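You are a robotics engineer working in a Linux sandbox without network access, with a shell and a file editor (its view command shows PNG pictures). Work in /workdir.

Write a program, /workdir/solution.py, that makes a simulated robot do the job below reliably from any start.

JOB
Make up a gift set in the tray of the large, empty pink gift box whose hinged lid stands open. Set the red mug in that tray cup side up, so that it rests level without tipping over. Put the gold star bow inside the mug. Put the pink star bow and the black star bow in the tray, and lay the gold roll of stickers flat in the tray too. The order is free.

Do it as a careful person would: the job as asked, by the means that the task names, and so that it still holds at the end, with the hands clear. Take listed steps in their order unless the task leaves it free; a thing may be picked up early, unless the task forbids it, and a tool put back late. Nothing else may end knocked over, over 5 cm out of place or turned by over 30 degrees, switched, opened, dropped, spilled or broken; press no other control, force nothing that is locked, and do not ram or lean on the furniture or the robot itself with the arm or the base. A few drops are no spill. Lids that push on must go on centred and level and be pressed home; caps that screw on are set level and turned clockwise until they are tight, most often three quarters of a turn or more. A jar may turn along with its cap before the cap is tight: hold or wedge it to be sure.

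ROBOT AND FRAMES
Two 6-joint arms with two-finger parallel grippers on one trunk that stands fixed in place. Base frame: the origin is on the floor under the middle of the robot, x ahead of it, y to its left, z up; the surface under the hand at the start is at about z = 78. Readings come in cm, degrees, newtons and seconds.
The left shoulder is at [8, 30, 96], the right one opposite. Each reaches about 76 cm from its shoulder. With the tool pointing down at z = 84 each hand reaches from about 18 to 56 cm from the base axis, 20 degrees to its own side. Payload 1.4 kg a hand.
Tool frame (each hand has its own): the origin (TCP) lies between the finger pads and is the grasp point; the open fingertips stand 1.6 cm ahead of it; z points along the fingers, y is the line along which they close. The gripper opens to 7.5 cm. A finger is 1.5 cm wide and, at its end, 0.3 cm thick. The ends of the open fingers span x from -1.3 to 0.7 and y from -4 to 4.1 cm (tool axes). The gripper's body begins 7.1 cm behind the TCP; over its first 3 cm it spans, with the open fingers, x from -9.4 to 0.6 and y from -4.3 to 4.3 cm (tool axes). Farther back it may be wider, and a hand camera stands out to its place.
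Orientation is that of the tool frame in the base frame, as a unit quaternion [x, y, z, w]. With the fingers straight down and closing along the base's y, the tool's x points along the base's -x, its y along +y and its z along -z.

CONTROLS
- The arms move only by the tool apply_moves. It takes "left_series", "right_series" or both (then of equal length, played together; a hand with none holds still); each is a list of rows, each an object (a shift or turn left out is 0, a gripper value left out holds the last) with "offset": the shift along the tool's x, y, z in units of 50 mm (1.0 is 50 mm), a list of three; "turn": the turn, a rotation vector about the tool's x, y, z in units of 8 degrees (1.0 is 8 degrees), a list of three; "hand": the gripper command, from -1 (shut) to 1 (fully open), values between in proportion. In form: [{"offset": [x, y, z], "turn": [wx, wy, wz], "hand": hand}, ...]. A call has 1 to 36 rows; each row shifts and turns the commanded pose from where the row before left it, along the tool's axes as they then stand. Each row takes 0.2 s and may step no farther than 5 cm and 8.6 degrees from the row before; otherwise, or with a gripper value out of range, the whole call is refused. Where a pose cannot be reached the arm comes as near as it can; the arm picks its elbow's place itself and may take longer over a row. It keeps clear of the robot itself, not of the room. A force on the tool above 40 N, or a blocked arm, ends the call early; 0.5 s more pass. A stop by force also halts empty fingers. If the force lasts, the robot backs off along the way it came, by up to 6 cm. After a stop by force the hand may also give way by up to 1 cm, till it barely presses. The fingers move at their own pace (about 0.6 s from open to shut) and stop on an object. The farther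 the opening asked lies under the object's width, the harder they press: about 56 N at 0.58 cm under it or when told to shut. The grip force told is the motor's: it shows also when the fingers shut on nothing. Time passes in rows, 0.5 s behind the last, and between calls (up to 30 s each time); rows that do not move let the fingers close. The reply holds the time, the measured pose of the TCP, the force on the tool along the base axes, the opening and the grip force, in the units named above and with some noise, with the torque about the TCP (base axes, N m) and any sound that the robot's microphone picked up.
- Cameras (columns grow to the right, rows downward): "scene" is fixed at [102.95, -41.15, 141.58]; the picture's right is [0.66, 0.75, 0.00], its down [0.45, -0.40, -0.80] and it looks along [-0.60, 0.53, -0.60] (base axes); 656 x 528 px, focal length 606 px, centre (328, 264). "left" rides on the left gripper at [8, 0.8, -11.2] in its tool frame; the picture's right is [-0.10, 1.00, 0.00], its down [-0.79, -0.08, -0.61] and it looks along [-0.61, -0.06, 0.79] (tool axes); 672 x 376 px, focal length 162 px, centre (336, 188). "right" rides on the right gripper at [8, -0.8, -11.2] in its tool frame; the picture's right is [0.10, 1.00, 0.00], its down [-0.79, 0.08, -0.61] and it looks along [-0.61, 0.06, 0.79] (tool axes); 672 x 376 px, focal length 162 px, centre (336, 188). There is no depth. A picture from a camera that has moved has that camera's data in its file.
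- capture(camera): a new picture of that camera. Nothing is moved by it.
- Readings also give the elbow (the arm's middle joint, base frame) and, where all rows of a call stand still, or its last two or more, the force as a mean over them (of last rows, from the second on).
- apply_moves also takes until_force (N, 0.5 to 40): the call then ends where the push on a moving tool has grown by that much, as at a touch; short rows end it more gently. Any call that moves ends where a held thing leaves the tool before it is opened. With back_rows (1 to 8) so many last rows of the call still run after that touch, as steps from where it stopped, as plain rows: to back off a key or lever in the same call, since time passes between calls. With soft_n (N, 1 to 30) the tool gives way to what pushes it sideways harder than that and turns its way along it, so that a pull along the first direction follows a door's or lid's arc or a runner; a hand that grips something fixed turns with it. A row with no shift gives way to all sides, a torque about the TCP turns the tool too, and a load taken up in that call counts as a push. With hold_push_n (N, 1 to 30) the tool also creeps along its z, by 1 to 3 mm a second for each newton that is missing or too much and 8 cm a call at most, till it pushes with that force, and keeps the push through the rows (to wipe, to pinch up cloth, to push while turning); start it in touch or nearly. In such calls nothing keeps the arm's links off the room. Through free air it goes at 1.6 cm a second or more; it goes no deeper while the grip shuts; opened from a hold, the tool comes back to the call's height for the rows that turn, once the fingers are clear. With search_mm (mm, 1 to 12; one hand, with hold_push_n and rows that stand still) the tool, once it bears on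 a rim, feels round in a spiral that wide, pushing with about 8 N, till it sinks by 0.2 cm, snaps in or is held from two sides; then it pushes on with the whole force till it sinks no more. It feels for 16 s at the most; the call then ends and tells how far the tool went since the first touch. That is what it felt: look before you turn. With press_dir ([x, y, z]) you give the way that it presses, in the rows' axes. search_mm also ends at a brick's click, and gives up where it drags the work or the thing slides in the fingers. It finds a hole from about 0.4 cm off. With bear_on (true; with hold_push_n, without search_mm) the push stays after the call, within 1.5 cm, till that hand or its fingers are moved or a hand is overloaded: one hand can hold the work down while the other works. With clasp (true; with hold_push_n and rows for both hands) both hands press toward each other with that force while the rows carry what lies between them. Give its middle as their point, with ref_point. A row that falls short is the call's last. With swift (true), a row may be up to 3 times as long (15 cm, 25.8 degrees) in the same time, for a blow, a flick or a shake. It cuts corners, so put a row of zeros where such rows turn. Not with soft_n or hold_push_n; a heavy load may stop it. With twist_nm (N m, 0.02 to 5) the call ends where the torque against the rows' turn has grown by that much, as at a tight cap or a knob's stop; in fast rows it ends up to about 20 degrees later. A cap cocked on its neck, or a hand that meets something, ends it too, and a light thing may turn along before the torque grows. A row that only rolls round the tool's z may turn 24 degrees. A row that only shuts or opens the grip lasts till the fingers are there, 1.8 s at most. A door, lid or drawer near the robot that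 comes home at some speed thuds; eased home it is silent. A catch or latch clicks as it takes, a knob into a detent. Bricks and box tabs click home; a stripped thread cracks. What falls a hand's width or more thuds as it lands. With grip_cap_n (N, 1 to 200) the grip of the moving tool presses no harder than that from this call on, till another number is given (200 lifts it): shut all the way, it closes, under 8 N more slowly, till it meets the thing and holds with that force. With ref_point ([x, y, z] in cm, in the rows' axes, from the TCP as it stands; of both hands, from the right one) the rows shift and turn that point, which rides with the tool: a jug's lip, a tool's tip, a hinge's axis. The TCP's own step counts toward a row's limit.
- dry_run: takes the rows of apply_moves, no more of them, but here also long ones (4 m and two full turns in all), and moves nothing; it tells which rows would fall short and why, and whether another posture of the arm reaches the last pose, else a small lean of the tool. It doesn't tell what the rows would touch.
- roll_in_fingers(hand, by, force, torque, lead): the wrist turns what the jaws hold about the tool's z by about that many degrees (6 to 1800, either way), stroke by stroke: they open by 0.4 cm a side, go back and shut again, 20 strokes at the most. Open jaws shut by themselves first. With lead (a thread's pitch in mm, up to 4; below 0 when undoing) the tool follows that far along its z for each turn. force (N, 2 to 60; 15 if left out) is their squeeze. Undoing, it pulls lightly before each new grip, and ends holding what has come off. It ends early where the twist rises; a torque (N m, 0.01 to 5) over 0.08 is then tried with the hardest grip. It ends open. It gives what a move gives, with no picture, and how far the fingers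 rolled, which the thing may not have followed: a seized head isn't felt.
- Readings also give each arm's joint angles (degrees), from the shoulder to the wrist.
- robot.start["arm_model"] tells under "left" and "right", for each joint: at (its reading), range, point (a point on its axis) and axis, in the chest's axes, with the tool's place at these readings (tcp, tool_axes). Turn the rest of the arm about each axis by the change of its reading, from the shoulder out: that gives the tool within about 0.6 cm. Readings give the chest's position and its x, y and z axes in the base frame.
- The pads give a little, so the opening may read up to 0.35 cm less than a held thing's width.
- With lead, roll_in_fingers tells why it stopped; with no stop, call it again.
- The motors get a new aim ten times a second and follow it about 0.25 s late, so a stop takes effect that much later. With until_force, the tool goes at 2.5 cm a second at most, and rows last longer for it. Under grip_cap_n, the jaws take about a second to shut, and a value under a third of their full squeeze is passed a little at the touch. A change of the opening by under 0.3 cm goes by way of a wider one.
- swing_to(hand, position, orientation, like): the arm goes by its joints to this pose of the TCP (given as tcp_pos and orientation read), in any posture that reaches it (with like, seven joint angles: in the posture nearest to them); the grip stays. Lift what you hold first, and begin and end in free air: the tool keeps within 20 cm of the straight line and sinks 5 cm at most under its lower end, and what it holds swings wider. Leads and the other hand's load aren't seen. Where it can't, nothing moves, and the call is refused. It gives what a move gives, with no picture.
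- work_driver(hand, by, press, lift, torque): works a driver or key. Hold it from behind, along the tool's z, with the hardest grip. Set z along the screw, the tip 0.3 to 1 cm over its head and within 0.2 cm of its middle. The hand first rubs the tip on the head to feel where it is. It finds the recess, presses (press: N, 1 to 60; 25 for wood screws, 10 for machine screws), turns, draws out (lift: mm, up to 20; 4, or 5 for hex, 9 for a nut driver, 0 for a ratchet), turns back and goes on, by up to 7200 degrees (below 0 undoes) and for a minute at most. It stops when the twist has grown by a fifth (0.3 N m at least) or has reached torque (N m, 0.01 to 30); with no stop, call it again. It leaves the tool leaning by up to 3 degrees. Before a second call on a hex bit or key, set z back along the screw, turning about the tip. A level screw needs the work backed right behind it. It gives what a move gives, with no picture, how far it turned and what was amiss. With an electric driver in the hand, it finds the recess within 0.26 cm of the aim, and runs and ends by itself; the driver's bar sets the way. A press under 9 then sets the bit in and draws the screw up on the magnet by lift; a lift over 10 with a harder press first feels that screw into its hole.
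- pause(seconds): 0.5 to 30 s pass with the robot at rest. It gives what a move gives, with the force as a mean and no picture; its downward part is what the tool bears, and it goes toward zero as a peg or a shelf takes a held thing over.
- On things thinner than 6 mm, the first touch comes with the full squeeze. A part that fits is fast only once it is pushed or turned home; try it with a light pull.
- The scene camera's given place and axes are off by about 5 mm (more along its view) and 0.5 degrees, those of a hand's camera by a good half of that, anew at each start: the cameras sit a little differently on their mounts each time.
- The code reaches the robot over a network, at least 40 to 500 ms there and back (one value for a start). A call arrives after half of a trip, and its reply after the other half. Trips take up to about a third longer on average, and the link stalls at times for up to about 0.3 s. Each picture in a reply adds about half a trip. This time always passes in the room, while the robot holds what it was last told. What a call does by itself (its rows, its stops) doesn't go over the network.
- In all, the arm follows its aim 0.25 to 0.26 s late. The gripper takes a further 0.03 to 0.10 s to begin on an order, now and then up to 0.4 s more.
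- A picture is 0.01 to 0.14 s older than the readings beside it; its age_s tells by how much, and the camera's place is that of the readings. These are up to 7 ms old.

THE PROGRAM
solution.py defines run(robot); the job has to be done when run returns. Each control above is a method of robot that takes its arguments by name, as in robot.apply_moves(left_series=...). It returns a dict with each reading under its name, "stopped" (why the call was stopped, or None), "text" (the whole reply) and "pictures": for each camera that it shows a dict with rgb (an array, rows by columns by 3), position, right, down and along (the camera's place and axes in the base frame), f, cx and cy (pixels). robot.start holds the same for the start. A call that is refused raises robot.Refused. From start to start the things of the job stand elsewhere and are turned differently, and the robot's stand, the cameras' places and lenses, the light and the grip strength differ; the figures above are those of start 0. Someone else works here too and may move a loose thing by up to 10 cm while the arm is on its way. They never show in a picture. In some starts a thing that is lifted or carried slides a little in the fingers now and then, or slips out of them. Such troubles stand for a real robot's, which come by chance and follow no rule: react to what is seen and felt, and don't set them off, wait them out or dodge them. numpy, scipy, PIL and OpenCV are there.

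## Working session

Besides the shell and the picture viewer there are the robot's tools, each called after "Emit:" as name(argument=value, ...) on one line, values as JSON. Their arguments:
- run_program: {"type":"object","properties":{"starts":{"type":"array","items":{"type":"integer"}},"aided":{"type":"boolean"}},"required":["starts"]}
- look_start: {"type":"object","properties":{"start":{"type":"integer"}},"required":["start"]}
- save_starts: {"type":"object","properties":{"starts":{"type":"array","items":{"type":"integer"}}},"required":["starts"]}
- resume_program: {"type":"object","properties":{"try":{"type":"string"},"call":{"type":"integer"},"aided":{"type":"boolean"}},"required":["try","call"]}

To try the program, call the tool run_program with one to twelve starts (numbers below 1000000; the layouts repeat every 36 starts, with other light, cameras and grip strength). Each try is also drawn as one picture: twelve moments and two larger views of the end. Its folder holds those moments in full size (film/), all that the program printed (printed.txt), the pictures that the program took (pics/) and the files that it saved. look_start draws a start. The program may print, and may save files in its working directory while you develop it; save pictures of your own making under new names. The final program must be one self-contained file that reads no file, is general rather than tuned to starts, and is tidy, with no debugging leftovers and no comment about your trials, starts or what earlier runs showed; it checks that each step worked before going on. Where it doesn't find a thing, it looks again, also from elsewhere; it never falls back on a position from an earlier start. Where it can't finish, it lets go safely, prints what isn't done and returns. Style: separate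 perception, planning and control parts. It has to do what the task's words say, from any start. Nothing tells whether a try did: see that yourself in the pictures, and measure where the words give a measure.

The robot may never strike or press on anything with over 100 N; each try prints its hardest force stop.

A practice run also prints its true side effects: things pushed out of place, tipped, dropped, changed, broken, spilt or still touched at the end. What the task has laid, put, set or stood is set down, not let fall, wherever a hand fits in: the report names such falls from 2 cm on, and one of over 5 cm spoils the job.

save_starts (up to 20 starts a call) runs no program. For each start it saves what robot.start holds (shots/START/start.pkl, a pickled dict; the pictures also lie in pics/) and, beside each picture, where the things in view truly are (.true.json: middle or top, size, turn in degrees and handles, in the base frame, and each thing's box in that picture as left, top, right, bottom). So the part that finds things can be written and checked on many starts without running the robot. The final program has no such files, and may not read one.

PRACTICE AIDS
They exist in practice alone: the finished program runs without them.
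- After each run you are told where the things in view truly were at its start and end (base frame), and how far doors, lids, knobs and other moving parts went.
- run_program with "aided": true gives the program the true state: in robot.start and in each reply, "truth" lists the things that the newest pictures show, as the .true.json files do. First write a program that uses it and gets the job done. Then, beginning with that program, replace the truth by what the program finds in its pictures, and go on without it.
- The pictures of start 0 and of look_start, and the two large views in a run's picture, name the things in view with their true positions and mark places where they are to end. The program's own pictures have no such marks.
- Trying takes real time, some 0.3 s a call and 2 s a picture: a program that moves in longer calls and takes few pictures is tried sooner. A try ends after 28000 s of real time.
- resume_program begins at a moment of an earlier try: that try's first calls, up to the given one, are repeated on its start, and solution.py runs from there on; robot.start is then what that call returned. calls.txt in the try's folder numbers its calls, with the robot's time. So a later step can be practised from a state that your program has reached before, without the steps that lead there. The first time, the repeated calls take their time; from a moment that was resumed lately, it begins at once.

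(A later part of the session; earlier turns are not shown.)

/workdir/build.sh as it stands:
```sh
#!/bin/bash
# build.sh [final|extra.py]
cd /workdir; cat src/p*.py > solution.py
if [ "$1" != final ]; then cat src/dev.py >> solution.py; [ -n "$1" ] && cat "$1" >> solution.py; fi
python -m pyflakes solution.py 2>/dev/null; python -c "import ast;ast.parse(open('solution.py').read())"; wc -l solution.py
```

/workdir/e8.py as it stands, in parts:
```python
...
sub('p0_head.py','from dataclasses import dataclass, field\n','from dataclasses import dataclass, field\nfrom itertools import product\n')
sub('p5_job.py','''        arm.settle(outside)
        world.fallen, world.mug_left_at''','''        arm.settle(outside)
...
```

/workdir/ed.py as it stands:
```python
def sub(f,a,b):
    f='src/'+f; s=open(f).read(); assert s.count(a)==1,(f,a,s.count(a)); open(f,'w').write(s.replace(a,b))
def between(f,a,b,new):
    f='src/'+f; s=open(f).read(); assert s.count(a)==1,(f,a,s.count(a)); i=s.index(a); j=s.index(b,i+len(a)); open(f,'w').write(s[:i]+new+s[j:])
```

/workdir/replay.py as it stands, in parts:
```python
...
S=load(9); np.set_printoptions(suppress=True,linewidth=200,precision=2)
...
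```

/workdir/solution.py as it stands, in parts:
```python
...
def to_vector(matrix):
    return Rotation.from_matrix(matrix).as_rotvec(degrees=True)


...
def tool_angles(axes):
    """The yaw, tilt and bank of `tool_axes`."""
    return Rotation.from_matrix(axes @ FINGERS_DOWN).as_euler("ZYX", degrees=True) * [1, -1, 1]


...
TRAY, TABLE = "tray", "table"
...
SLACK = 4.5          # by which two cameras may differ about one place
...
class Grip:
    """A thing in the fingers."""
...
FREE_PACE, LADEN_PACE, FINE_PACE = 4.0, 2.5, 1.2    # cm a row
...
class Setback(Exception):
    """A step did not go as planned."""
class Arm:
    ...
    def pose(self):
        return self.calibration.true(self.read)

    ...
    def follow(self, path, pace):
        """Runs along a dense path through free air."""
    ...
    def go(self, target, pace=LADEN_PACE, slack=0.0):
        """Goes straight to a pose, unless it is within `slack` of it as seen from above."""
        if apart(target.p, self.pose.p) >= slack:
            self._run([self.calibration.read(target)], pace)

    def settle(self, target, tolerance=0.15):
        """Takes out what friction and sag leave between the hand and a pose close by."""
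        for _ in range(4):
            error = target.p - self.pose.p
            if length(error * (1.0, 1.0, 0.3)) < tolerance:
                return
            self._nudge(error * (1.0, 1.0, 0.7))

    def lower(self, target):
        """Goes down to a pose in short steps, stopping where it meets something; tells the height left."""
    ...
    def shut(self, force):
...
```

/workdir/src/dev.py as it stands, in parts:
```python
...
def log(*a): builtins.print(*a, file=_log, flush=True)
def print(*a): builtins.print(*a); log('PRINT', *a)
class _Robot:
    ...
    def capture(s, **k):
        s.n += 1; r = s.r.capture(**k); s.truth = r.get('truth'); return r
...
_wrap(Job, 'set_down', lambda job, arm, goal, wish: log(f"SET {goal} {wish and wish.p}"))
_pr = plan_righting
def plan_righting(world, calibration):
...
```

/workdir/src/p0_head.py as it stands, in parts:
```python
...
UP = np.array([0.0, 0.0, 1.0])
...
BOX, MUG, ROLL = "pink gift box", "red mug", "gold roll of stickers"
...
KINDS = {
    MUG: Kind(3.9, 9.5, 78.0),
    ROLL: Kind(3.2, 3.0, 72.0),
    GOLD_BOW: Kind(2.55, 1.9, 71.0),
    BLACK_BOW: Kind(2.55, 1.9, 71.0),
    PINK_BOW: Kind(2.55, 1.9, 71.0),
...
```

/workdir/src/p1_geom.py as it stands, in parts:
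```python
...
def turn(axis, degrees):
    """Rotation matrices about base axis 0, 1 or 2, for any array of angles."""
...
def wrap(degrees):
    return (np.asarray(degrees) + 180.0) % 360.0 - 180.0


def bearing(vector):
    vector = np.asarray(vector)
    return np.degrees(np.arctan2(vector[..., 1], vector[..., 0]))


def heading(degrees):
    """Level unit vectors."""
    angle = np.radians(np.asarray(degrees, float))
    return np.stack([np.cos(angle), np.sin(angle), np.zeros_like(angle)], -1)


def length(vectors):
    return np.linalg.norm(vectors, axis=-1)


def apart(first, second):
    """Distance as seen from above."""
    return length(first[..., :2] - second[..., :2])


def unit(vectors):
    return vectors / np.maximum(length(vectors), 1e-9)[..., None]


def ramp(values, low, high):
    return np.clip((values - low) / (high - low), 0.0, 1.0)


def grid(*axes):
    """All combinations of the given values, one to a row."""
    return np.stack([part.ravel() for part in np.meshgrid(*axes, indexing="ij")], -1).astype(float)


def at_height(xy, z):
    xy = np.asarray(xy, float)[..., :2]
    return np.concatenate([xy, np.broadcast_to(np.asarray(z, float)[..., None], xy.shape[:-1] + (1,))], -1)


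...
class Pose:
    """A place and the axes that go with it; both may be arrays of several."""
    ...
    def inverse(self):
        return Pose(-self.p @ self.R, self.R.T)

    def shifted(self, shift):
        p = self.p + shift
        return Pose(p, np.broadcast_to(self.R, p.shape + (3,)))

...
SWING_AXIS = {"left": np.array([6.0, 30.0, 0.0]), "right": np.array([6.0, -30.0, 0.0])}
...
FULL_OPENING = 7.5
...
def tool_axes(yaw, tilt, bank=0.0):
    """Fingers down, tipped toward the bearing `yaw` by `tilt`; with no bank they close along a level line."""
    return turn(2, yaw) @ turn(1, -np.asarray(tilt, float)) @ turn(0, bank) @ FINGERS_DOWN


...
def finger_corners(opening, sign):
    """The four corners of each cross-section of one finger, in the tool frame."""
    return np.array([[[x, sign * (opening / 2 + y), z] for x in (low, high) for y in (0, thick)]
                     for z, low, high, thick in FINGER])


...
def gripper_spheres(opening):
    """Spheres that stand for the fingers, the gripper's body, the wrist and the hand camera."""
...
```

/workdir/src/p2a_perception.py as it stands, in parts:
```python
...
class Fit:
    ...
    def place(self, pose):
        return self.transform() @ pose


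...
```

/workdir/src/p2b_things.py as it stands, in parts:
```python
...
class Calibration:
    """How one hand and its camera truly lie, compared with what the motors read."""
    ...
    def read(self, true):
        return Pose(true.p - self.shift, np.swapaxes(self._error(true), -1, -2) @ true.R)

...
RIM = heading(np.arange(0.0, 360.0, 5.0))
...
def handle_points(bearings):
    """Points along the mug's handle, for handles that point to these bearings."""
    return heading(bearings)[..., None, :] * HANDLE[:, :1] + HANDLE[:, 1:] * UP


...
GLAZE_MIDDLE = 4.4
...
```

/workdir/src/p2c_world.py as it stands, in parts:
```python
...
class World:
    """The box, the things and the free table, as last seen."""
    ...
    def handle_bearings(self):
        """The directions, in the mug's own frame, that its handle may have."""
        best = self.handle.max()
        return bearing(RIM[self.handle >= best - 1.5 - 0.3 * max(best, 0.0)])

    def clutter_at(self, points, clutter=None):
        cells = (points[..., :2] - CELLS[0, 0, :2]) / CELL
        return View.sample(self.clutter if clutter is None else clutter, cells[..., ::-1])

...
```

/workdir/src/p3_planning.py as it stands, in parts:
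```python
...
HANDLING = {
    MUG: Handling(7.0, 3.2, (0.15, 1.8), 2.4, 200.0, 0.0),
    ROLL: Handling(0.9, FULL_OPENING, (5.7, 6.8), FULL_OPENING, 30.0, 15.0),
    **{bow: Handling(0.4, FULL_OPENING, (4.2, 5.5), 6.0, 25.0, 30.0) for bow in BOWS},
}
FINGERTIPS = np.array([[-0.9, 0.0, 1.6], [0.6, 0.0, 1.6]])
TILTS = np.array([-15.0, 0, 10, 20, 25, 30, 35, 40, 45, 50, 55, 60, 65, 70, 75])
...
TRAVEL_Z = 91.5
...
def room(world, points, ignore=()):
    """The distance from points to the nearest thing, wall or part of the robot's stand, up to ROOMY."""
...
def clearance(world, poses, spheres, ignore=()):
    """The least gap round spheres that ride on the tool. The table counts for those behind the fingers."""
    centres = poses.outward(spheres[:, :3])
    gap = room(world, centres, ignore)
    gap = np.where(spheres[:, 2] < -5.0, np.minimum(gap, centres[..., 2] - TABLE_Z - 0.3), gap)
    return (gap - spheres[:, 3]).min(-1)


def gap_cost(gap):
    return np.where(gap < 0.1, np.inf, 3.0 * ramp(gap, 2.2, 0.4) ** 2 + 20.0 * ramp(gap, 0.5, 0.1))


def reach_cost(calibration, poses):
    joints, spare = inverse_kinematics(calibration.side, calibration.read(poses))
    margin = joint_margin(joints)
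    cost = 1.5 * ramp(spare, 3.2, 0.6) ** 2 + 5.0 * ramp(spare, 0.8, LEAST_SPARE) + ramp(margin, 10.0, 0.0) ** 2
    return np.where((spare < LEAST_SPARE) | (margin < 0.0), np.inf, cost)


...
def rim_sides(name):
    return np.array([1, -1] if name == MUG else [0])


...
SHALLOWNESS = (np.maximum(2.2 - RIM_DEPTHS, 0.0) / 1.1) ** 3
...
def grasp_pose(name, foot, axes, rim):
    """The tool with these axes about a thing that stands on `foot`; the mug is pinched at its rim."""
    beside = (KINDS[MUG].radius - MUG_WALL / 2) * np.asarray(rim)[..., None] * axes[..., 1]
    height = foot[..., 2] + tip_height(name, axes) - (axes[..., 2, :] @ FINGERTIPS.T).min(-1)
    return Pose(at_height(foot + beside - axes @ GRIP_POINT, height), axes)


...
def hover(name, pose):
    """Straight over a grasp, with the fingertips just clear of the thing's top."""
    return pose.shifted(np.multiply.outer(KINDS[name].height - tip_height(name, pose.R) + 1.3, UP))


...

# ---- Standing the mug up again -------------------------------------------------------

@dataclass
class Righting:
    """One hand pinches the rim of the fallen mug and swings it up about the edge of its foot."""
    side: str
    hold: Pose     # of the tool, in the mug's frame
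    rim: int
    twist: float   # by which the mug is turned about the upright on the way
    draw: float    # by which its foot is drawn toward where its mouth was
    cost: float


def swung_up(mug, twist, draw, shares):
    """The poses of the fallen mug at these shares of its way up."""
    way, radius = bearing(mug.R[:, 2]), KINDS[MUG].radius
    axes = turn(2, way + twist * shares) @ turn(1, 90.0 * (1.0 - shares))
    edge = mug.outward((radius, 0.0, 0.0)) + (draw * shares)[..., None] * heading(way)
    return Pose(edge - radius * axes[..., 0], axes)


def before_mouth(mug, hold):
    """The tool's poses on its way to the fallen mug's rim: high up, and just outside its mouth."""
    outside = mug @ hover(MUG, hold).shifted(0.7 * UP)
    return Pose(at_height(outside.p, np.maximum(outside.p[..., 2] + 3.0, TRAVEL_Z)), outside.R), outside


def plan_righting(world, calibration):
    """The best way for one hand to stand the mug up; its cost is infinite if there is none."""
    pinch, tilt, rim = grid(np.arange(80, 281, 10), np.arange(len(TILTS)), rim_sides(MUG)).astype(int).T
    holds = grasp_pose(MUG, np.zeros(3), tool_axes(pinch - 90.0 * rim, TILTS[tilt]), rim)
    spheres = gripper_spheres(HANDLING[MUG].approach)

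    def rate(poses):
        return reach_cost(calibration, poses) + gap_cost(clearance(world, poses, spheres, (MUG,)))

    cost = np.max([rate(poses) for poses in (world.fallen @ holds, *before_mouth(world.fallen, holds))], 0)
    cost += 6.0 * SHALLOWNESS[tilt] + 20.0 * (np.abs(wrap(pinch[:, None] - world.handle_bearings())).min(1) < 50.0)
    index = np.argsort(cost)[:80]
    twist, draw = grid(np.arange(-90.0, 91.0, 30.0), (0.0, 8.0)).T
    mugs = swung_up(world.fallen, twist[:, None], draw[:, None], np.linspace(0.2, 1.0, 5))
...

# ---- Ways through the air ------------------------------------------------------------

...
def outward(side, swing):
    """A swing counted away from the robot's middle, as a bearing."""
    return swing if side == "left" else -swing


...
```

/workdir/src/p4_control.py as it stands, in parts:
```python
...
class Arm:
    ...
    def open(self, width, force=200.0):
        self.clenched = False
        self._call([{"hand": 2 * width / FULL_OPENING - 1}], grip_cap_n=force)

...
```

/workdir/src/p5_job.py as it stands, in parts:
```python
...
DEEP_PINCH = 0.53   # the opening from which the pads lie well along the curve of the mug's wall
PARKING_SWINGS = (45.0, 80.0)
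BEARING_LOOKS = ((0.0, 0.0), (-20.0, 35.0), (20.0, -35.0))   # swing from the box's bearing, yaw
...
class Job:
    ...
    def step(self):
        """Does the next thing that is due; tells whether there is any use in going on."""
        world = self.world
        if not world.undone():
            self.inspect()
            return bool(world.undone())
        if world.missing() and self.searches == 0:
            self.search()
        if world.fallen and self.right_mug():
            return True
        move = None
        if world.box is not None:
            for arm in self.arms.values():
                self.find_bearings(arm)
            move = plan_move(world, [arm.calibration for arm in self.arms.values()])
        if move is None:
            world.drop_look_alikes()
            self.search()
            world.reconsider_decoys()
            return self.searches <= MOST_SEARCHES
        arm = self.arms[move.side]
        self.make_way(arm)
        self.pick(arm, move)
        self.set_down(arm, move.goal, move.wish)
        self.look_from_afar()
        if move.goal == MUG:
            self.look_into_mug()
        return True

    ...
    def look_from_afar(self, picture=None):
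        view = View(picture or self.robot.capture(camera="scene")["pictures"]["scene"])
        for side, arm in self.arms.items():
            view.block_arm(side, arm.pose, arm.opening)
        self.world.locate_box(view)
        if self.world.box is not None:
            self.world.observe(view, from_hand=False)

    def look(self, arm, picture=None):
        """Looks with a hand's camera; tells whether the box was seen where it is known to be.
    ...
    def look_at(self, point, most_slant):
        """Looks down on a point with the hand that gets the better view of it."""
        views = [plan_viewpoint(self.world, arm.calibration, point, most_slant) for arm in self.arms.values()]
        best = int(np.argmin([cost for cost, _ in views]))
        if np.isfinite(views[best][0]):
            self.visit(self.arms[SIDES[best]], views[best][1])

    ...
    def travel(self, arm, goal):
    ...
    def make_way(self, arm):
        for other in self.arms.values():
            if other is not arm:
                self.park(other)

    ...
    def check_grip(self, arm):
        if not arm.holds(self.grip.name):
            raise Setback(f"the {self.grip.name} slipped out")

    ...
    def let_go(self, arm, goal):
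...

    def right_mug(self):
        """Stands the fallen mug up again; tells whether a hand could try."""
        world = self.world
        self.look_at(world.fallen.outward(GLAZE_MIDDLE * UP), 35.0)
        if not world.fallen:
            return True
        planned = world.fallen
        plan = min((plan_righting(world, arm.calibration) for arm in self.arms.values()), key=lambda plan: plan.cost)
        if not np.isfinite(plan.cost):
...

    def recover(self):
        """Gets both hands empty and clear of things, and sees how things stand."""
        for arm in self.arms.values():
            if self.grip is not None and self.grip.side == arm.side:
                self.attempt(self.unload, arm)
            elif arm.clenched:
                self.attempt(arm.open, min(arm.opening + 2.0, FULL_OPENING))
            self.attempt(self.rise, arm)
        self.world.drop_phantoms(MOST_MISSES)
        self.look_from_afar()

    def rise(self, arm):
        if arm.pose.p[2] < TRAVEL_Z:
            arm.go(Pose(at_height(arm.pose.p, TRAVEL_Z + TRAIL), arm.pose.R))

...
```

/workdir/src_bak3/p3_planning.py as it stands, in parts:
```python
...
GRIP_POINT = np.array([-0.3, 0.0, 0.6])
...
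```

```bash
cd /workdir && for r in 028_start186 033_start262 033_start267 034_start309 036_start410 038_start428 038_start433 040_start471 045_start633; do echo "== $r"; f=runs/$r/log.txt; n=$(grep -nE "PRINT.*(slipped out|left the tool)" $f | head -1 | cut -d: -f1); head -$n $f | grep -E "^(PICK|SET)" | tail -2 | cut -c1-90; head -$n $f | grep -E "^  \[" | tail -4 | sed -E 's/lag.*F/F/; s/ +/ /g; s/\[ /[/g; s/\. /  /g; s/\.\]/]/g; s/ +/ /g' | cut -c1-120; tail -n +$n $f | grep -o "mug\[[^]]*\]\(tilt[0-9]* yaw[-0-9.]*\)\?" | head -1; done
```

```text
== 028_start186
SET table [27. 18. 78.]
PICK black star bow right [66. 40.  0.] rim 0 -> tray [ 73.   -22.94  78.3 ] cost 2.2
 [182] t302.2 r rows 1 at [26.28 14.58 81.33] [66 40 -0] F [-1 -0 3] w 7.47 g 0.0 
 [183] t303.3 r rows 1 at [26.21 14.48 80.32] [66 40 -0] F [-0 1 3] w 7.47 g 0.1 
 [184] t304.3 r rows 1 at [26.23 14.54 80.25] [66 40 -0] F [-0 0 2] w 7.47 g 0.0 
 [185] t306.8 r rows 1 at [26.27 14.5 80.07] [66 39 0] F [0 2 2] w 3.26 g 0.0 stopped in row 1 (right hand): the held th
mug[58.3 19.5 82.7]
== 033_start262
SET tray [ 60.09 -12.35  78.3 ]
PICK red mug left [14. 45. -0.] rim -1 -> tray [60.54  6.25 78.3 ] cost 0.9
 [152] t247.9 l rows 1 at [50.01 20.1 86.26] [13 45 0] F [-1 0 3] w 0.78 g 54.8 
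 [153] t248.8 l rows 1 at [50.01 20.1 86.26] [13 45 0] F [-0 0 3] w 0.78 g 55.1 
 [154] t250.8 l rows 6 at [50.91 19.57 91.53] [15 47 -2] F [-1 0 -1] w 0.01 g 38.5 
 [155] t251.7 l rows 2 at [51.09 19.61 92.35] [16 48 -3] F [-1 1 1] w 0.01 g 39.4 stopped in row 2 (left hand): the held
mug[52.8 21.8 82.7]
== 033_start267
PICK red mug right [26. 55. -0.] rim -1 -> tray [ 70.97 -53.84  78.3 ] cost 5.1
SET tray [ 70.97 -53.84  78.3 ]
 [255] t380.7 r rows 1 at [60.68 -27.47 87.25] [26 55 0] F [0 0 3] w 0.74 g 58.3 
 [256] t382.6 r rows 6 at [60.54 -27.47 90.14] [26 54 1] F [-2 0 -6] w 0.73 g 57.7 
 [257] t383.8 r rows 2 at [60.55 -27.52 93.77] [26 54 1] F [0 1 -6] w 0.73 g 58.1 
 [259] t387.6 r rows 29 at [59.98 -36.38 103.37] [3 58 -1] F [3 -1 1] w 0.0 g 44.5 stopped in row 9 (right hand): the he
mug[ 58.6 -51.6  81.1]
== 034_start309
PICK red mug right [68. 60.  0.] rim -1 -> tray [70.1  -6.85 78.3 ] cost 5.2
SET tray [70.1  -6.85 78.3 ]
 [196] t253.9 r rows 1 at [48.39 9.16 87.63] [68 60 -0] F [-0 0 2] w 0.66 g 52.1 
 [197] t255.7 r rows 6 at [48.31 9.01 90.13] [67 59 1] F [5 4 -5] w 0.63 g 52.0 
 [198] t256.7 r rows 2 at [48.24 9.15 93.53] [67 59 0] F [-2 -1 -6] w 0.63 g 52.5 
 [200] t259.7 r rows 29 at [50.44 4.67 103.3 ] [57 63 -3] F [-6 -3 -2] w 0.0 g 39.9 stopped in row 7 (right hand): the h
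mug[48.2  9.5 82.7]
== 036_start410
SET tray [ 67.71 -15.63  78.3 ]
PICK red mug left [ 1. 65. -0.] rim 1 -> table [39.  6. 78.] cost 8.8
 [154] t236.8 l rows 1 at [74.88 9.86 86.92] [1 64 -0] F [-1 -0 2] w 3.21 g 0.0 
 [155] t237.8 l rows 1 at [74.87 9.61 87.11] [1 65 -0] F [-9 3 1] w 0.83 g 50.2 
 [156] t238.6 l rows 1 at [74.88 9.61 87.12] [1 65 -0] F [-7 3 1] w 0.83 g 50.2 
 [157] t240.6 l rows 7 at [75.73 9.46 93.64] [4 69 -3] F [-12 5 -2] w 0.03 g 36.2 
mug[74.3  6.7 82.7]
== 038_start428
SET tray [ 61.46 -13.11  78.3 ]
PICK red mug left [21. 55. -0.] rim -1 -> tray [61.7  -4.56 78.3 ] cost 2.4
 [143] t231.5 l rows 1 at [59.38 27.53 86.96] [22 55 -0] F [3 -0 2] w 3.24 g 0.0 
 [144] t232.7 l rows 1 at [59.36 27.69 86.91] [22 55 -0] F [-1 0 2] w 0.78 g 57.1 
 [145] t233.5 l rows 1 at [59.36 27.68 86.92] [22 55 -0] F [-1 -1 2] w 0.78 g 57.1 
 [146] t235.3 l rows 6 at [59.92 27.58 91.91] [23 57 -2] F [-5 1 -2] w 0.0 g 43.7 
mug[58.9 29.8 82.7]
== 038_start433
SET tray [ 60.8  -18.33  78.3 ]
PICK red mug left [-16.  45.   0.] rim 1 -> table [51.  9. 78.] cost 3.4
 [165] t268.7 l rows 1 at [66.79 16 86.21] [-16 45 -0] F [-2 2 2] w 3.19 g 0.1 
 [166] t269.8 l rows 1 at [66.83 15.92 86.26] [-17 45 -0] F [-2 1 2] w 0.72 g 55.2 
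 [167] t270.7 l rows 1 at [66.84 15.92 86.26] [-17 45 -0] F [-1 1 2] w 0.72 g 54.9 
 [168] t272.8 l rows 7 at [67.29 16.12 91.56] [-17 46 1] F [1 -0 -3] w 0.0 g 42.4 
mug[66.3 16.8 82.8]
== 040_start471
PICK red mug right [75. 55. -0.] rim -1 -> tray [69.65 -7.09 78.3 ] cost 4.8
SET tray [69.65 -7.09 78.3 ]
 [179] t251.8 r rows 1 at [42.08 16.59 87.28] [75 55 0] F [-0 -0 2] w 0.6 g 56.0 
 [180] t254.1 r rows 7 at [42.21 16.31 90.23] [74 54 0] F [-2 -2 -5] w 0.6 g 55.6 
 [181] t255.1 r rows 2 at [42.23 16.42 93.59] [74 54 0] F [0 -1 -6] w 0.6 g 55.9 
 [183] t258.1 r rows 30 at [46.4 10.9 103.49] [61 58 -1] F [1 0 1] w 0.01 g 39.6 stopped in row 8 (right hand): the held
mug[49.5 16.5 82.7]
== 045_start633
SET table [36.  6. 78.]
PICK red mug right [49. 60.  0.] rim -1 -> tray [69.24 -7.59 78.3 ] cost 5.5
 [186] t278.8 r rows 1 at [39.28 3.55 87.1 ] [50 60 -1] F [-2 -1 3] w 0.75 g 52.4 
 [187] t279.6 r rows 1 at [39.28 3.55 87.11] [50 60 -1] F [1 0 1] w 0.75 g 52.6 
 [188] t281.3 r rows 5 at [38.97 3.12 89.38] [49 58 -1] F [-1 0 -6] w 0.74 g 52.1 
 [189] t282.3 r rows 2 at [39.74 3.73 95.87] [50 63 -2] F [1 3 -2] w 0.0 g 39.6 
mug[42.9 10.7 81.3]
```

```bash
cd /workdir && cat > /tmp/ed1.py <<'E'
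from ed import sub, between
import re
p='src/p3_planning.py'; s=open(p).read()
a=s.index('# ---- Standing the mug up again'); b=s.index('# ---- Ways through the air')
new='''# ---- Standing the mug up again -------------------------------------------------------

RESTING_HANDLES = np.array([65.0, -65.0])   # where the handle of a lying mug touches the ground, in the mug's frame
SLIDING_COST = 6.0


@dataclass
class Rescue:
    """One hand pinches the fallen mug: at its rim to swing it up, or at its handle to slide it round for that."""
    side: str
    hold: Pose         # of the tool, in the mug's frame
    rim: int           # 0 for the handle
    twist: float       # by which the mug is turned about the upright on the way
    draw: np.ndarray   # by which it is drawn over the ground
    cost: float


def swung_up(mug, twist, draw, shares):
    """The poses of the fallen mug at these shares of its way up, about the edge of its foot."""
    radius = KINDS[MUG].radius
    axes = turn(2, bearing(mug.R[:, 2]) + twist * shares) @ turn(1, 90.0 * (1.0 - shares))
    return Pose(mug.outward((radius, 0.0, 0.0)) + draw * shares[:, None] - radius * axes[..., 0], axes)


def slid_round(mug, twist, draw, shares):
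    """The poses of the fallen mug at these shares of its way over the ground."""
    axes = turn(2, twist * shares ** 2) @ mug.R
    return Pose(mug.outward(GLAZE_MIDDLE * UP) + draw * shares[:, None] - GLAZE_MIDDLE * axes[..., 2], axes)


def before_pinch(mug, hold, at_rim):
    """The tool's poses on its way to the fallen mug: high up, and just outside its mouth or over its handle."""
    near = mug @ hover(MUG, hold).shifted(0.7 * UP) if at_rim else (mug @ hold).shifted(8.5 * UP)
    return Pose(at_height(near.p, np.maximum(near.p[..., 2] + 3.0, TRAVEL_Z)), near.R), near


def pinch_cost(world, calibration, poses):
    gap = clearance(world, poses, gripper_spheres(HANDLING[MUG].approach), (MUG,))
    return reach_cost(calibration, poses) + gap_cost(gap)


def approach_cost(world, calibration, holds, at_rim):
    stages = (world.fallen @ holds, *before_pinch(world.fallen, holds, at_rim))
    return np.max([pinch_cost(world, calibration, poses) for poses in stages], 0)


def plan_righting(world, calibration):
    """The best way for one hand to stand the mug up; its cost is infinite if there is none."""
    pinch, tilt, rim = grid(np.arange(80, 281, 10), np.arange(len(TILTS)), rim_sides(MUG)).astype(int).T
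    holds = grasp_pose(MUG, np.zeros(3), tool_axes(pinch - 90.0 * rim, TILTS[tilt]), rim)
    cost = approach_cost(world, calibration, holds, True)
    cost += 6.0 * SHALLOWNESS[tilt] + 20.0 * (np.abs(wrap(pinch[:, None] - world.handle_bearings())).min(1) < 50.0)
    index = np.argsort(cost)[:80]
    twist, far = grid(np.arange(-90.0, 91.0, 30.0), (0.0, 8.0)).T
    draw = np.outer(far, world.fallen.R[:, 2])
    mugs = swung_up(world.fallen, twist[:, None], draw[:, None], np.linspace(0.2, 1.0, 5))
    gap = room(world, mugs.p[:, -1] + UP, (MUG,)) - KINDS[MUG].radius
    cost = (cost[index, None] + pinch_cost(world, calibration, mugs @ holds[index, None, None]).max(-1)
            + np.minimum(gap_cost(gap), 30.0) + (twist / 60) ** 2 + 0.3 * far)
    hold, way = np.unravel_index(cost.argmin(), cost.shape)
    return Rescue(calibration.side, holds[index[hold]], rim[index[hold]], twist[way], draw[way], cost[hold, way])


def handle_holds(mug, handle):
    """Tool poses, in the lying mug's frame, with one finger in the handle's loop and clear of the mug's wall."""
    point, back, skew, tilt, lean = grid((2, 3, 4), (0.0, 180.0), (-15.0, 0.0, 15.0), TILTS[TILTS < 55.0], (5.0, 15.0)).T
    bar, point = mug.outward(handle_points(handle)), point.astype(int)
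    yaw = bearing(bar[point - 1] - bar[point + 1]) + back + skew
    inward = np.sign(np.cross(heading(yaw), mug.p + 5.0 * mug.R[:, 2] - bar[point])[:, 2])
    axes = tool_axes(yaw, tilt, lean * inward)
    tips = np.vstack([finger_corners(HANDLING[MUG].approach, sign)[0] for sign in (1, -1)])
    height = mug.p[2] - KINDS[MUG].radius + 0.15 - (axes[:, 2] @ tips.T).min(-1)
    holds = mug.inverse() @ Pose(at_height(bar[point] - axes @ GRIP_POINT, height), axes)
    spheres = gripper_spheres(HANDLING[MUG].approach)
    centres = holds.outward(spheres[:, :3])
    beyond = np.maximum(np.abs(centres[..., 2] - KINDS[MUG].height / 2) - KINDS[MUG].height / 2, 0.0)
    gap = np.hypot(np.maximum(length(centres[..., :2]) - KINDS[MUG].radius, 0.0), beyond) - spheres[:, 3]
    keep = gap.min(-1) > -0.1
    return holds[keep], ((point - 3) ** 2 + (skew / 15) ** 2 + (lean / 15) ** 2 + 3.0 * ramp(gap.min(-1), 0.5, -0.1))[keep]


def plan_sliding(world, calibration, calibrations):
    """The best way for one hand to slide the mug to where it can be stood up; its cost is infinite if there is none."""
    mug, radius = world.fallen, KINDS[MUG].radius
    handle = RESTING_HANDLES[world.handle[np.abs(wrap(bearing(RIM)[:, None] - RESTING_HANDLES)).argmin(0)].argmax()]
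    holds, cost = handle_holds(mug, handle)
    cost = cost + approach_cost(world, calibration, holds, False)
    index = np.argsort(cost)[:12]
    twist, far, aside = grid(np.arange(-120.0, 121.0, 20.0), (6.0, 12.0, 18.0), (-45.0, 0.0, 45.0)).T
    draw = far[:, None] * heading(bearing(SWING_AXIS[calibration.side] - mug.p) + aside)
    mugs = slid_round(mug, twist[:, None], draw[:, None], np.linspace(0.0, 1.0, 7))
    outline = mugs.outward(np.vstack([grid([0.0], (-radius, radius), (0.0, 4.75, 9.5)), handle_points(handle)[3]]))
    gap = room(world, outline, (MUG,)).min(-1)
    swept = world.clutter_at(outline) * (apart(outline, mug.outward(GLAZE_MIDDLE * UP)) > 8.0)
    cost = (cost[index, None] + pinch_cost(world, calibration, mugs @ holds[index, None, None]).max(-1)
            + gap_cost(gap.min(-1) + max(1.0 - gap[0, 0], 0.0)) + 20.0 * swept.mean((1, 2))
            + (twist / 90) ** 2 + 0.05 * far)
    totals, after = cost.min(0), copy(world)
    best, least = 0, np.inf
    for way in np.argsort(totals)[:40]:
        if totals[way] >= least:
            break
        after.fallen = mugs[way, -1]
        total = totals[way] + min(plan_righting(after, other).cost for other in calibrations)
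        if total < least:
            best, least = way, total
    return Rescue(calibration.side, holds[index[cost[:, best].argmin()]], 0, twist[best], draw[best], least + SLIDING_COST)


def plan_rescue(world, calibrations):
    """The next step in standing the fallen mug up; its cost is infinite if there is none."""
    plans = [plan_righting(world, calibration) for calibration in calibrations]
    if min(plan.cost for plan in plans) > 2 * SLIDING_COST:
        plans += [plan_sliding(world, calibration, calibrations) for calibration in calibrations]
    return min(plans, key=lambda plan: plan.cost)


'''
open(p,'w').write(s[:a]+new+s[b:])
E
PYTHONPATH=. python3 /tmp/ed1.py && cat > t_cov.py <<'E'
from replay import *
import time,sys
from multiprocessing import Pool
W=S.World(); W.box=S.Pose(np.array([200,200,78.]),np.eye(3)); c=S.Calibration('right'); W.clutter[:]=0
PH=range(-180,180,15)
def f(d):
    row=[]; t=time.time(); row2=[]
    for phi in PH:
        R=S.turn(2,phi)@S.turn(1,90); W.fallen=S.Pose(np.array([6+d,-30,81.9])-4.75*R[:,2],R)
        W.handle=20.*(np.abs(S.wrap(S.bearing(S.RIM)-65))<6)
        p=S.plan_rescue(W,[c])
        row.append(('%4.0f'%p.cost+(' ' if p.rim else 's')) if np.isfinite(p.cost) else '  -- ')
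    return '%3d  '%d+''.join(row)+' %.2f'%((time.time()-t)/24)
print('dist '+''.join('%4d '%p for p in PH))
with Pool(4) as P:
    for r in P.map(f,(20,26,32,38,44,50,54,58,62,65,68,71,74)): print(r)
E
nproc; OMP_NUM_THREADS=1 python3 t_cov.py
```

```text
2
dist -180 -165 -150 -135 -120 -105  -90  -75  -60  -45  -30  -15    0   15   30   45   60   75   90  105  120  135  150  165 
 20    12s  11s   9s   8s   9s   1    0    0    2    4    5    7    7    6    4    2    0    0    0    1   28   43s  12s  14s 0.47
 26     8s   8s   7s   7s   0    0    0    0    0    2    5    8s   8s   9s   4    1    0    0    0    0    1    5    9s   8s 1.36
 32     8s   7s   7s   0    0    0    0    0    0    3    8    8s   8s   8s   8    3    0    0    0    0    0    1    7s   8s 1.01
 38     8s   7s   4    0    0    0    0    0    0    4    7s   8s   8s   8s   7s   4    0    0    0    0    0    0    4    8s 0.83
 44     8s   3    1    0    0    0    0    0    1    7    8s   8s   8s   8s   7s   7    1    0    0    0    0    0    1    3  0.85
 50     2    2    1    0    0    0    0    0    1   12s   8s   9s   8s   8s   7s   7s   1    0    0    0    0    0    1    2  1.03
 54     2    2    1    0    0    0    0    0    2   13   10s  10s   8s   8s   8s   7s   2    0    0    0    0    0    1    2  1.07
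 58     2    1    1    0    0    0    0    0    7   --   --   12s   8s   8s   8s   7s   7    0    0    0    0    0    1    1  0.83
 62     2    2    1    1    0    0    0    3   --   --   --   19s  10s   8s   8s   7s   7s   3    0    0    0    1    1    2  0.96
 65     4    3    2    1    1    0    0    7   --   --   --   --   16s  10s   8s   7s   7s   7    0    0    1    1    2    3  0.81
 68     5    4    3    3    2    1    2   --   --   --   --   --   --   16s  12s   8s   8s   8s   2    1    2    3    3    4  0.64
 71     6    5    4    4    4    3    7   --   --   --   --   --   --   --   18s  12s  12s  13s   7    3    4    4    4    5  0.57
 74    --    8    9    7    9   11   --   --   --   --   --   --   --   --   --   --   --   --   --   11    9    7    9    8  0.24
```

```bash
cd /workdir && cat > /tmp/ed2.py <<'E'
p='src/p3_planning.py'; s=open(p).read()
a=s.index('def handle_holds'); b=s.index('def plan_rescue')
new='''def plan_sliding(world, calibration, calibrations):
    """The best way for one hand to slide the mug to where it can be stood up; its cost is infinite if there is none.

    The mug is a little wider than the jaws, so the fingertips pinch its wall short of the widest place.
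    """
    mug, radius = world.fallen, KINDS[MUG].radius
    height, flip, lean, tilt = grid((2.5, 4.5), (0.0, 180.0), np.arange(-30.0, 31.0, 15.0), TILTS).T
    axes = turn(0, flip) @ tool_axes(lean, 90.0 + tilt)
    inward = unit(at_height(axes[..., 2], 0.0))
    tips = FINGERTIPS[(np.einsum("ni,nij->nj", inward, axes) @ FINGERTIPS.T).argmax(1)]
    holds = Pose(at_height(-WALL_PINCH * inward, height) - np.einsum("nij,nj->ni", axes, tips), axes)
    cost = approach_cost(world, calibration, holds, False) + (lean / 20) ** 2 + (tilt / 50) ** 2 + 0.2 * (height < 4)
    index = np.argsort(cost)[:12]
    twist, far, aside = grid(np.arange(-120.0, 121.0, 20.0), (6.0, 12.0, 18.0), (-45.0, 0.0, 45.0)).T
    draw = far[:, None] * heading(bearing(SWING_AXIS[calibration.side] - mug.p) + aside)
    mugs = slid_round(mug, twist[:, None], draw[:, None], np.linspace(0.0, 1.0, 7))
    handle = handle_points(bearing(RIM[world.handle.argmax()]))[3]
    outline = mugs.outward(np.vstack([grid([0.0], (-radius, radius), np.linspace(0.0, KINDS[MUG].height, 3)), handle]))
    gap = room(world, outline, (MUG,)).min(-1)
    swept = world.clutter_at(outline) * (apart(outline, mug.outward(GLAZE_MIDDLE * UP)) > 8.0)
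    cost = (cost[index, None] + pinch_cost(world, calibration, mugs @ holds[index, None, None], False).max(-1)
            + gap_cost(gap.min(-1) + max(1.0 - gap[0, 0], 0.0)) + 20.0 * swept.mean((1, 2))
            + (twist / 90) ** 2 + 0.05 * far)
    totals, after = SLIDING_COST + cost.min(0), copy(world)
    best, least = 0, np.inf
    for way in np.argsort(totals)[:40]:
        if totals[way] >= least:
            break
        after.fallen = mugs[way, -1]
        total = totals[way] + min(plan_righting(after, other).cost for other in calibrations)
        if total < least:
            best, least = way, total
    return Rescue(calibration.side, holds[index[cost[:, best].argmin()]], 0, twist[best], draw[best], least)


'''
s=s[:a]+new+s[b:]
s=s.replace('''RESTING_HANDLES = np.array([65.0, -65.0])   # where the handle of a lying mug touches the ground, in the mug's frame
SLIDING_COST = 6.0''','''WALL_PINCH = 1.0   # by which the open fingertips stay short of the mug's axis
SLIDING_COST = 6.0''')
s=s.replace('at its rim to swing it up, or at its handle to slide','at its rim to swing it up, or across its wall to slide').replace('# 0 for the handle','# 0 across the wall')
s=s.replace('just outside its mouth or over its handle','just outside its mouth or over its wall').replace('shifted(8.5 * UP)','shifted(4.5 * UP)')
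s=s.replace('''def pinch_cost(world, calibration, poses):
    gap = clearance(world, poses, gripper_spheres(HANDLING[MUG].approach), (MUG,))''','''def pinch_cost(world, calibration, poses, at_rim):
    gap = clearance(world, poses, gripper_spheres(HANDLING[MUG].approach if at_rim else FULL_OPENING), (MUG,))''')
s=s.replace('[pinch_cost(world, calibration, poses) for','[pinch_cost(world, calibration, poses, at_rim) for')
s=s.replace('mugs @ holds[index, None, None]).max(-1)\n            + np.minimum','mugs @ holds[index, None, None], True).max(-1)\n            + np.minimum')
open(p,'w').write(s)
E
python3 /tmp/ed2.py && sed -i 's/Pool(4)/Pool(2)/; s/(20,26,32,38,44,50,54,58,62,65,68,71,74)/(20,26,38,50,58,62,65,68,71,74,77)/' t_cov.py && OMP_NUM_THREADS=1 python3 t_cov.py
```

```text
dist -180 -165 -150 -135 -120 -105  -90  -75  -60  -45  -30  -15    0   15   30   45   60   75   90  105  120  135  150  165 
 20    12s  10s   9s   8s   8s   1    0    0    2    4    5    7    7    6    4    2    0    0    0    1    9s   9s   9s  10s 0.21
 26     7s   7s   6s   6s   0    0    0    0    0    2    5    7s   7s   6s   4    1    0    0    0    0    1    5    7s   7s 0.64
 38     7s   6s   4    0    0    0    0    0    0    4    6s   7s   7s   7s   6s   4    0    0    0    0    0    0    4    7s 0.40
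 50     2    2    1    0    0    0    0    0    1    7s   7s   7s   7s   7s   7s   7s   1    0    0    0    0    0    1    2  0.40
 58     2    1    1    0    0    0    0    0    7    7s   7s   7s   8s   7s   7s   7s   7    0    0    0    0    0    1    1  0.46
 62     2    2    1    1    0    0    0    3    8s   8s   8s   8s  11s   8s   8s   8s   8s   3    0    0    0    1    1    2  0.63
 65     4    3    2    1    1    0    0    7    9s   9s   8s  11s  --   11s   8s   9s   9s   7    0    0    1    1    2    3  0.67
 68     5    4    3    3    2    1    2   --   10s   9s   9s  15s  --   15s   9s   9s  10s  --    2    1    2    3    3    4  0.82
 71     6    5    4    4    4    3    7   --   16s  10s  11s  --   21s  --   11s  10s  16s  --    7    3    4    4    4    5  0.84
 74    --    8    9    7    9   11   --   --   --   13s  12s  --   --   --   12s  13s  --   --   --   11    9    7    9    8  0.88
 77    --   --   --   --   --   --   --   --   --   --   21s  23s  --   23s  21s  --   --   --   --   --   --   --   --   --  0.57
```

```bash
cd /workdir && cat > /tmp/ed3.py <<'E'
from ed import sub
p='src/p5_job.py'; s=open(p).read()
a=s.index('    def right_mug(self):'); b=s.index('    def recover(self):')
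new='''    # ---- Putting things right --------------------------------------------------------

    def rescue_mug(self):
        """Does the next step in standing the fallen mug up again; tells whether a hand could try."""
        world = self.world
        self.look_at(world.fallen.outward(GLAZE_MIDDLE * UP), 35.0)
        if not world.fallen:
            return True
        plan = plan_rescue(world, [arm.calibration for arm in self.arms.values()])
        if not np.isfinite(plan.cost):
            return False
        arm = self.arms[plan.side]
        lying = self.reach_for_fallen(arm, plan)
        world.fallen, world.mug_left_at = None, lying.p
        if plan.rim:
            self.swing_up(arm, plan, lying)
        else:
            self.slide_round(arm, plan, lying)
        self.rise(arm)
        self.look(arm)
        self.look_from_afar()
        return True

    def reach_for_fallen(self, arm, plan):
        """Brings the open fingers close to where they are to pinch the fallen mug; tells how it lies."""
        world, planned = self.world, self.world.fallen

        def stages():
            if not world.fallen or apart(world.fallen.p, planned.p) > SLACK:
                raise Setback(f"the {MUG} is not where it was")
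            return before_pinch(world.fallen, plan.hold, plan.rim)

        self.make_way(arm)
        arm.open(HANDLING[MUG].approach if plan.rim else FULL_OPENING)
        self.travel(arm, stages()[0])
        self.look(arm)
        top, near = stages()
        arm.go(top, slack=1.0)
        arm.go(near)
        self.look(arm)
        near = stages()[1]
        arm.settle(near)
        if length(arm.pose.p - near.p) > 1.5 or length(to_vector(near.R.T @ arm.pose.R)) > 12.0:
            raise Setback(f"the {arm.side} hand did not get to the {MUG}")
        return world.fallen

    def swing_up(self, arm, plan, lying):
        arm.go(lying @ plan.hold, FINE_PACE)
        arm.settle(lying @ plan.hold)
        arm.shut(HANDLING[MUG].force)
        if not arm.holds(MUG):
            arm.open(HANDLING[MUG].approach)
            arm.go(before_pinch(lying, plan.hold, True)[1], FINE_PACE)
            raise Setback(f"the fingers did not get the {MUG}")
        self.grip, self.world.held = Grip(MUG, plan.side, plan.hold.inverse(), plan.rim), MUG
        arm.follow(swung_up(lying, plan.twist, plan.draw, np.linspace(0.0, 1.0, 61)) @ plan.hold, FINE_PACE)
        self.check_grip(arm)
        self.let_go(arm, TABLE)

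    def slide_round(self, arm, plan, lying):
        for deeper in (0.0, 0.4, 0.8):
            arm.lower((lying @ plan.hold).shifted(-deeper * UP))
            arm.shut(WALL_FORCE)
            if arm.opening > WIDE_PINCH:
                break
            arm.open(FULL_OPENING)
        else:
            raise Setback(f"the fingers did not get the {MUG}")
        way = slid_round(lying, plan.twist, plan.draw, np.linspace(0.0, 1.0, 61))
        arm.follow((way @ plan.hold).shifted(arm.pose.p - (lying @ plan.hold).p), FINE_PACE)
        arm.open(FULL_OPENING)
        self.world.mug_left_at = way.p[-1]

'''
open(p,'w').write(s[:a]+new+s[b:])
sub('p5_job.py','self.right_mug()','self.rescue_mug()')
sub('p5_job.py',"PARKING_SWINGS = (","WIDE_PINCH, WALL_FORCE = 6.8, 30.0   # the opening from which a pinch across the whole mug holds, and its force\nPARKING_SWINGS = (")
p='src/dev.py'; s=open(p).read()
a=s.index('_pr = plan_righting'); b=s.index('_gim = ')
s=s[:a]+'''_pr = plan_rescue
def plan_rescue(world, calibrations):
    p = _pr(world, calibrations)
    log(f"PICK rescue {p.side} hold {p.hold.p} rim {p.rim} twist {p.twist} draw {p.draw} cost {p.cost:.1f} tool {tool_angles((world.fallen @ p.hold).R).round()}")
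    return p
'''+s[b:]
open(p,'w').write(s)
E
PYTHONPATH=. python3 /tmp/ed3.py && cat > x_resume.py <<'E'

# experiment: go on from a moment at which the mug has fallen
_run1 = Job.run
def _run2(job):
    r = job.robot
    job.world.bow_let_go = job.world.mug_left_at = np.array(LEFT_AT, float); job.world.handled = set(KINDS)
    for arm in job.arms.values(): arm.adrift = True; arm.open(FULL_OPENING)
    _run1(job)
Job.run = _run2
_init0 = Job.__init__
def _init1(job, robot):
    pics = {}
    for c in ('left', 'right', 'scene'): pics.update(robot.capture(camera=c)['pictures'])
    robot.start = dict(robot.start, pictures=pics)
    _init0(job, robot)
Job.__init__ = _init1
E
./build.sh && (cat x_resume.py; echo "LEFT_AT=(63,-21,90)") >> solution.py; sed -n 144,152p runs/050_start1028/calls.txt; grep -n "Grip\b\|truth" runs/050_start1028/pics/178_scene.json | head -3
```

```text
2571 solution.py
144 290.0 s apply_moves
145 290.4 s capture
146 293.6 s apply_moves
147 295.1 s swing_to
148 299.3 s apply_moves
149 300.5 s swing_to
150 301.0 s capture
151 310.7 s apply_moves
152 311.9 s swing_to
```

Emit:
resume_program(try="050_start1028", call=150, aided=true)

```text
start 1028: the program ran to its end; ended at 638 s after 133 calls; force stops 0; side effects: mug tipped; picture: runs/052_start1028/film.png
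truly, at the start (base frame, cm): mug middle [64.0, -16.0, 82.7], turned 118.0 degrees; pink large magnetic gift box tray top [72.0, -49.0, 78.2], turned -92.0 degrees; star bow middle [55.1, -0.2, 78.9], turned 69.0 degrees; star bow middle [49.7, -20.9, 78.9], turned -115.0 degrees; star bow middle [33.8, -24.0, 78.9], turned 75.0 degrees; seal sticker roll middle [39.0, -56.3, 79.5], turned -86.0 degrees; black rag middle [42.4, -43.0, 78.2]; sliding gift box middle [61.0, 35.0, 80.2], turned -180.0 degrees; ribbon spool middle [63.0, 19.0, 79.4], turned -164.0 degrees; smoothing block middle [61.0, 52.0, 79.1], turned -100.0 degrees; pink magnetic gift box ribbon tab middle [73.3, 33.0, 79.6], turned to 0.0 degrees (shut -150.0, open 150.0); large magnetic gift box middle [72.0, -49.0, 81.5], turned -92.0 degrees; cord offcut middle [41.9, -67.0, 78.2]; pink magnetic gift box lid middle [79.6, 33.0, 83.9], turned to -0.0 degrees (shut 0.0, open 125.0); magnetic gift box middle [81.0, 33.0, 81.0], turned -90.0 degrees; gold magnetic gift box ribbon tab middle [80.8, -15.0, 79.3], turned to 0.0 degrees (shut -150.0, open 150.0)
truly, at the end (base frame, cm): mug middle [72.6, -19.9, 81.1], turned 172.0 degrees; pink large magnetic gift box tray top [72.0, -49.0, 78.2], turned -92.0 degrees; star bow middle [69.7, -38.2, 79.2], turned -109.0 degrees; star bow middle [64.8, -43.7, 79.2], turned 72.0 degrees; seal sticker roll middle [68.2, -50.3, 79.8], turned -6.0 degrees; black rag middle [42.4, -43.0, 78.2]; cord offcut middle [41.9, -67.0, 78.2]; sliding gift box middle [61.0, 35.0, 80.2], turned -180.0 degrees; large magnetic gift box middle [72.0, -49.0, 81.5], turned -92.0 degrees
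truly, parts that move: pink magnetic gift box ribbon tab turns from -150 (shut) to 150 (open) degrees: 0 at the start, 0 to 0 on the way, 0 at the end; pink magnetic gift box lid turns from 0 (shut) to 125 (open) degrees: -0 at the start, -0 to -0 on the way, -0 at the end; gold magnetic gift box ribbon tab turns from -150 (shut) to 150 (open) degrees: 0 at the start, 0 to 0 on the way, 0 at the end; pink sliding gift box ribbon tab turns from -150 (shut) to 150 (open) degrees: -0 at the start, -0 to -0 on the way, -0 at the end; gold magnetic gift box lid turns from 0 (shut) to 125 (open) degrees: -0 at the start, -0 to -0 on the way, -0 at the end; pink sliding gift box drawer slides from 0 (shut) to 100 (open) mm: -0 at the start, -0 to -0 on the way, -0 at the end; pink large magnetic gift box lid turns from 0 (shut) to 125 (open) degrees: 125 at the start, 125 to 125 on the way, 125 at the end; cream sliding gift box drawer slides from 0 (shut) to 100 (open) mm: -0 at the start, -0 to -0 on the way, -0 at the end
Setback: the fingers did not get the red mug
Setback: the right hand did not get to the red mug
Setback: the right hand did not get to the red mug
Setback: the right hand did not get to the red mug
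Not done: red mug
```

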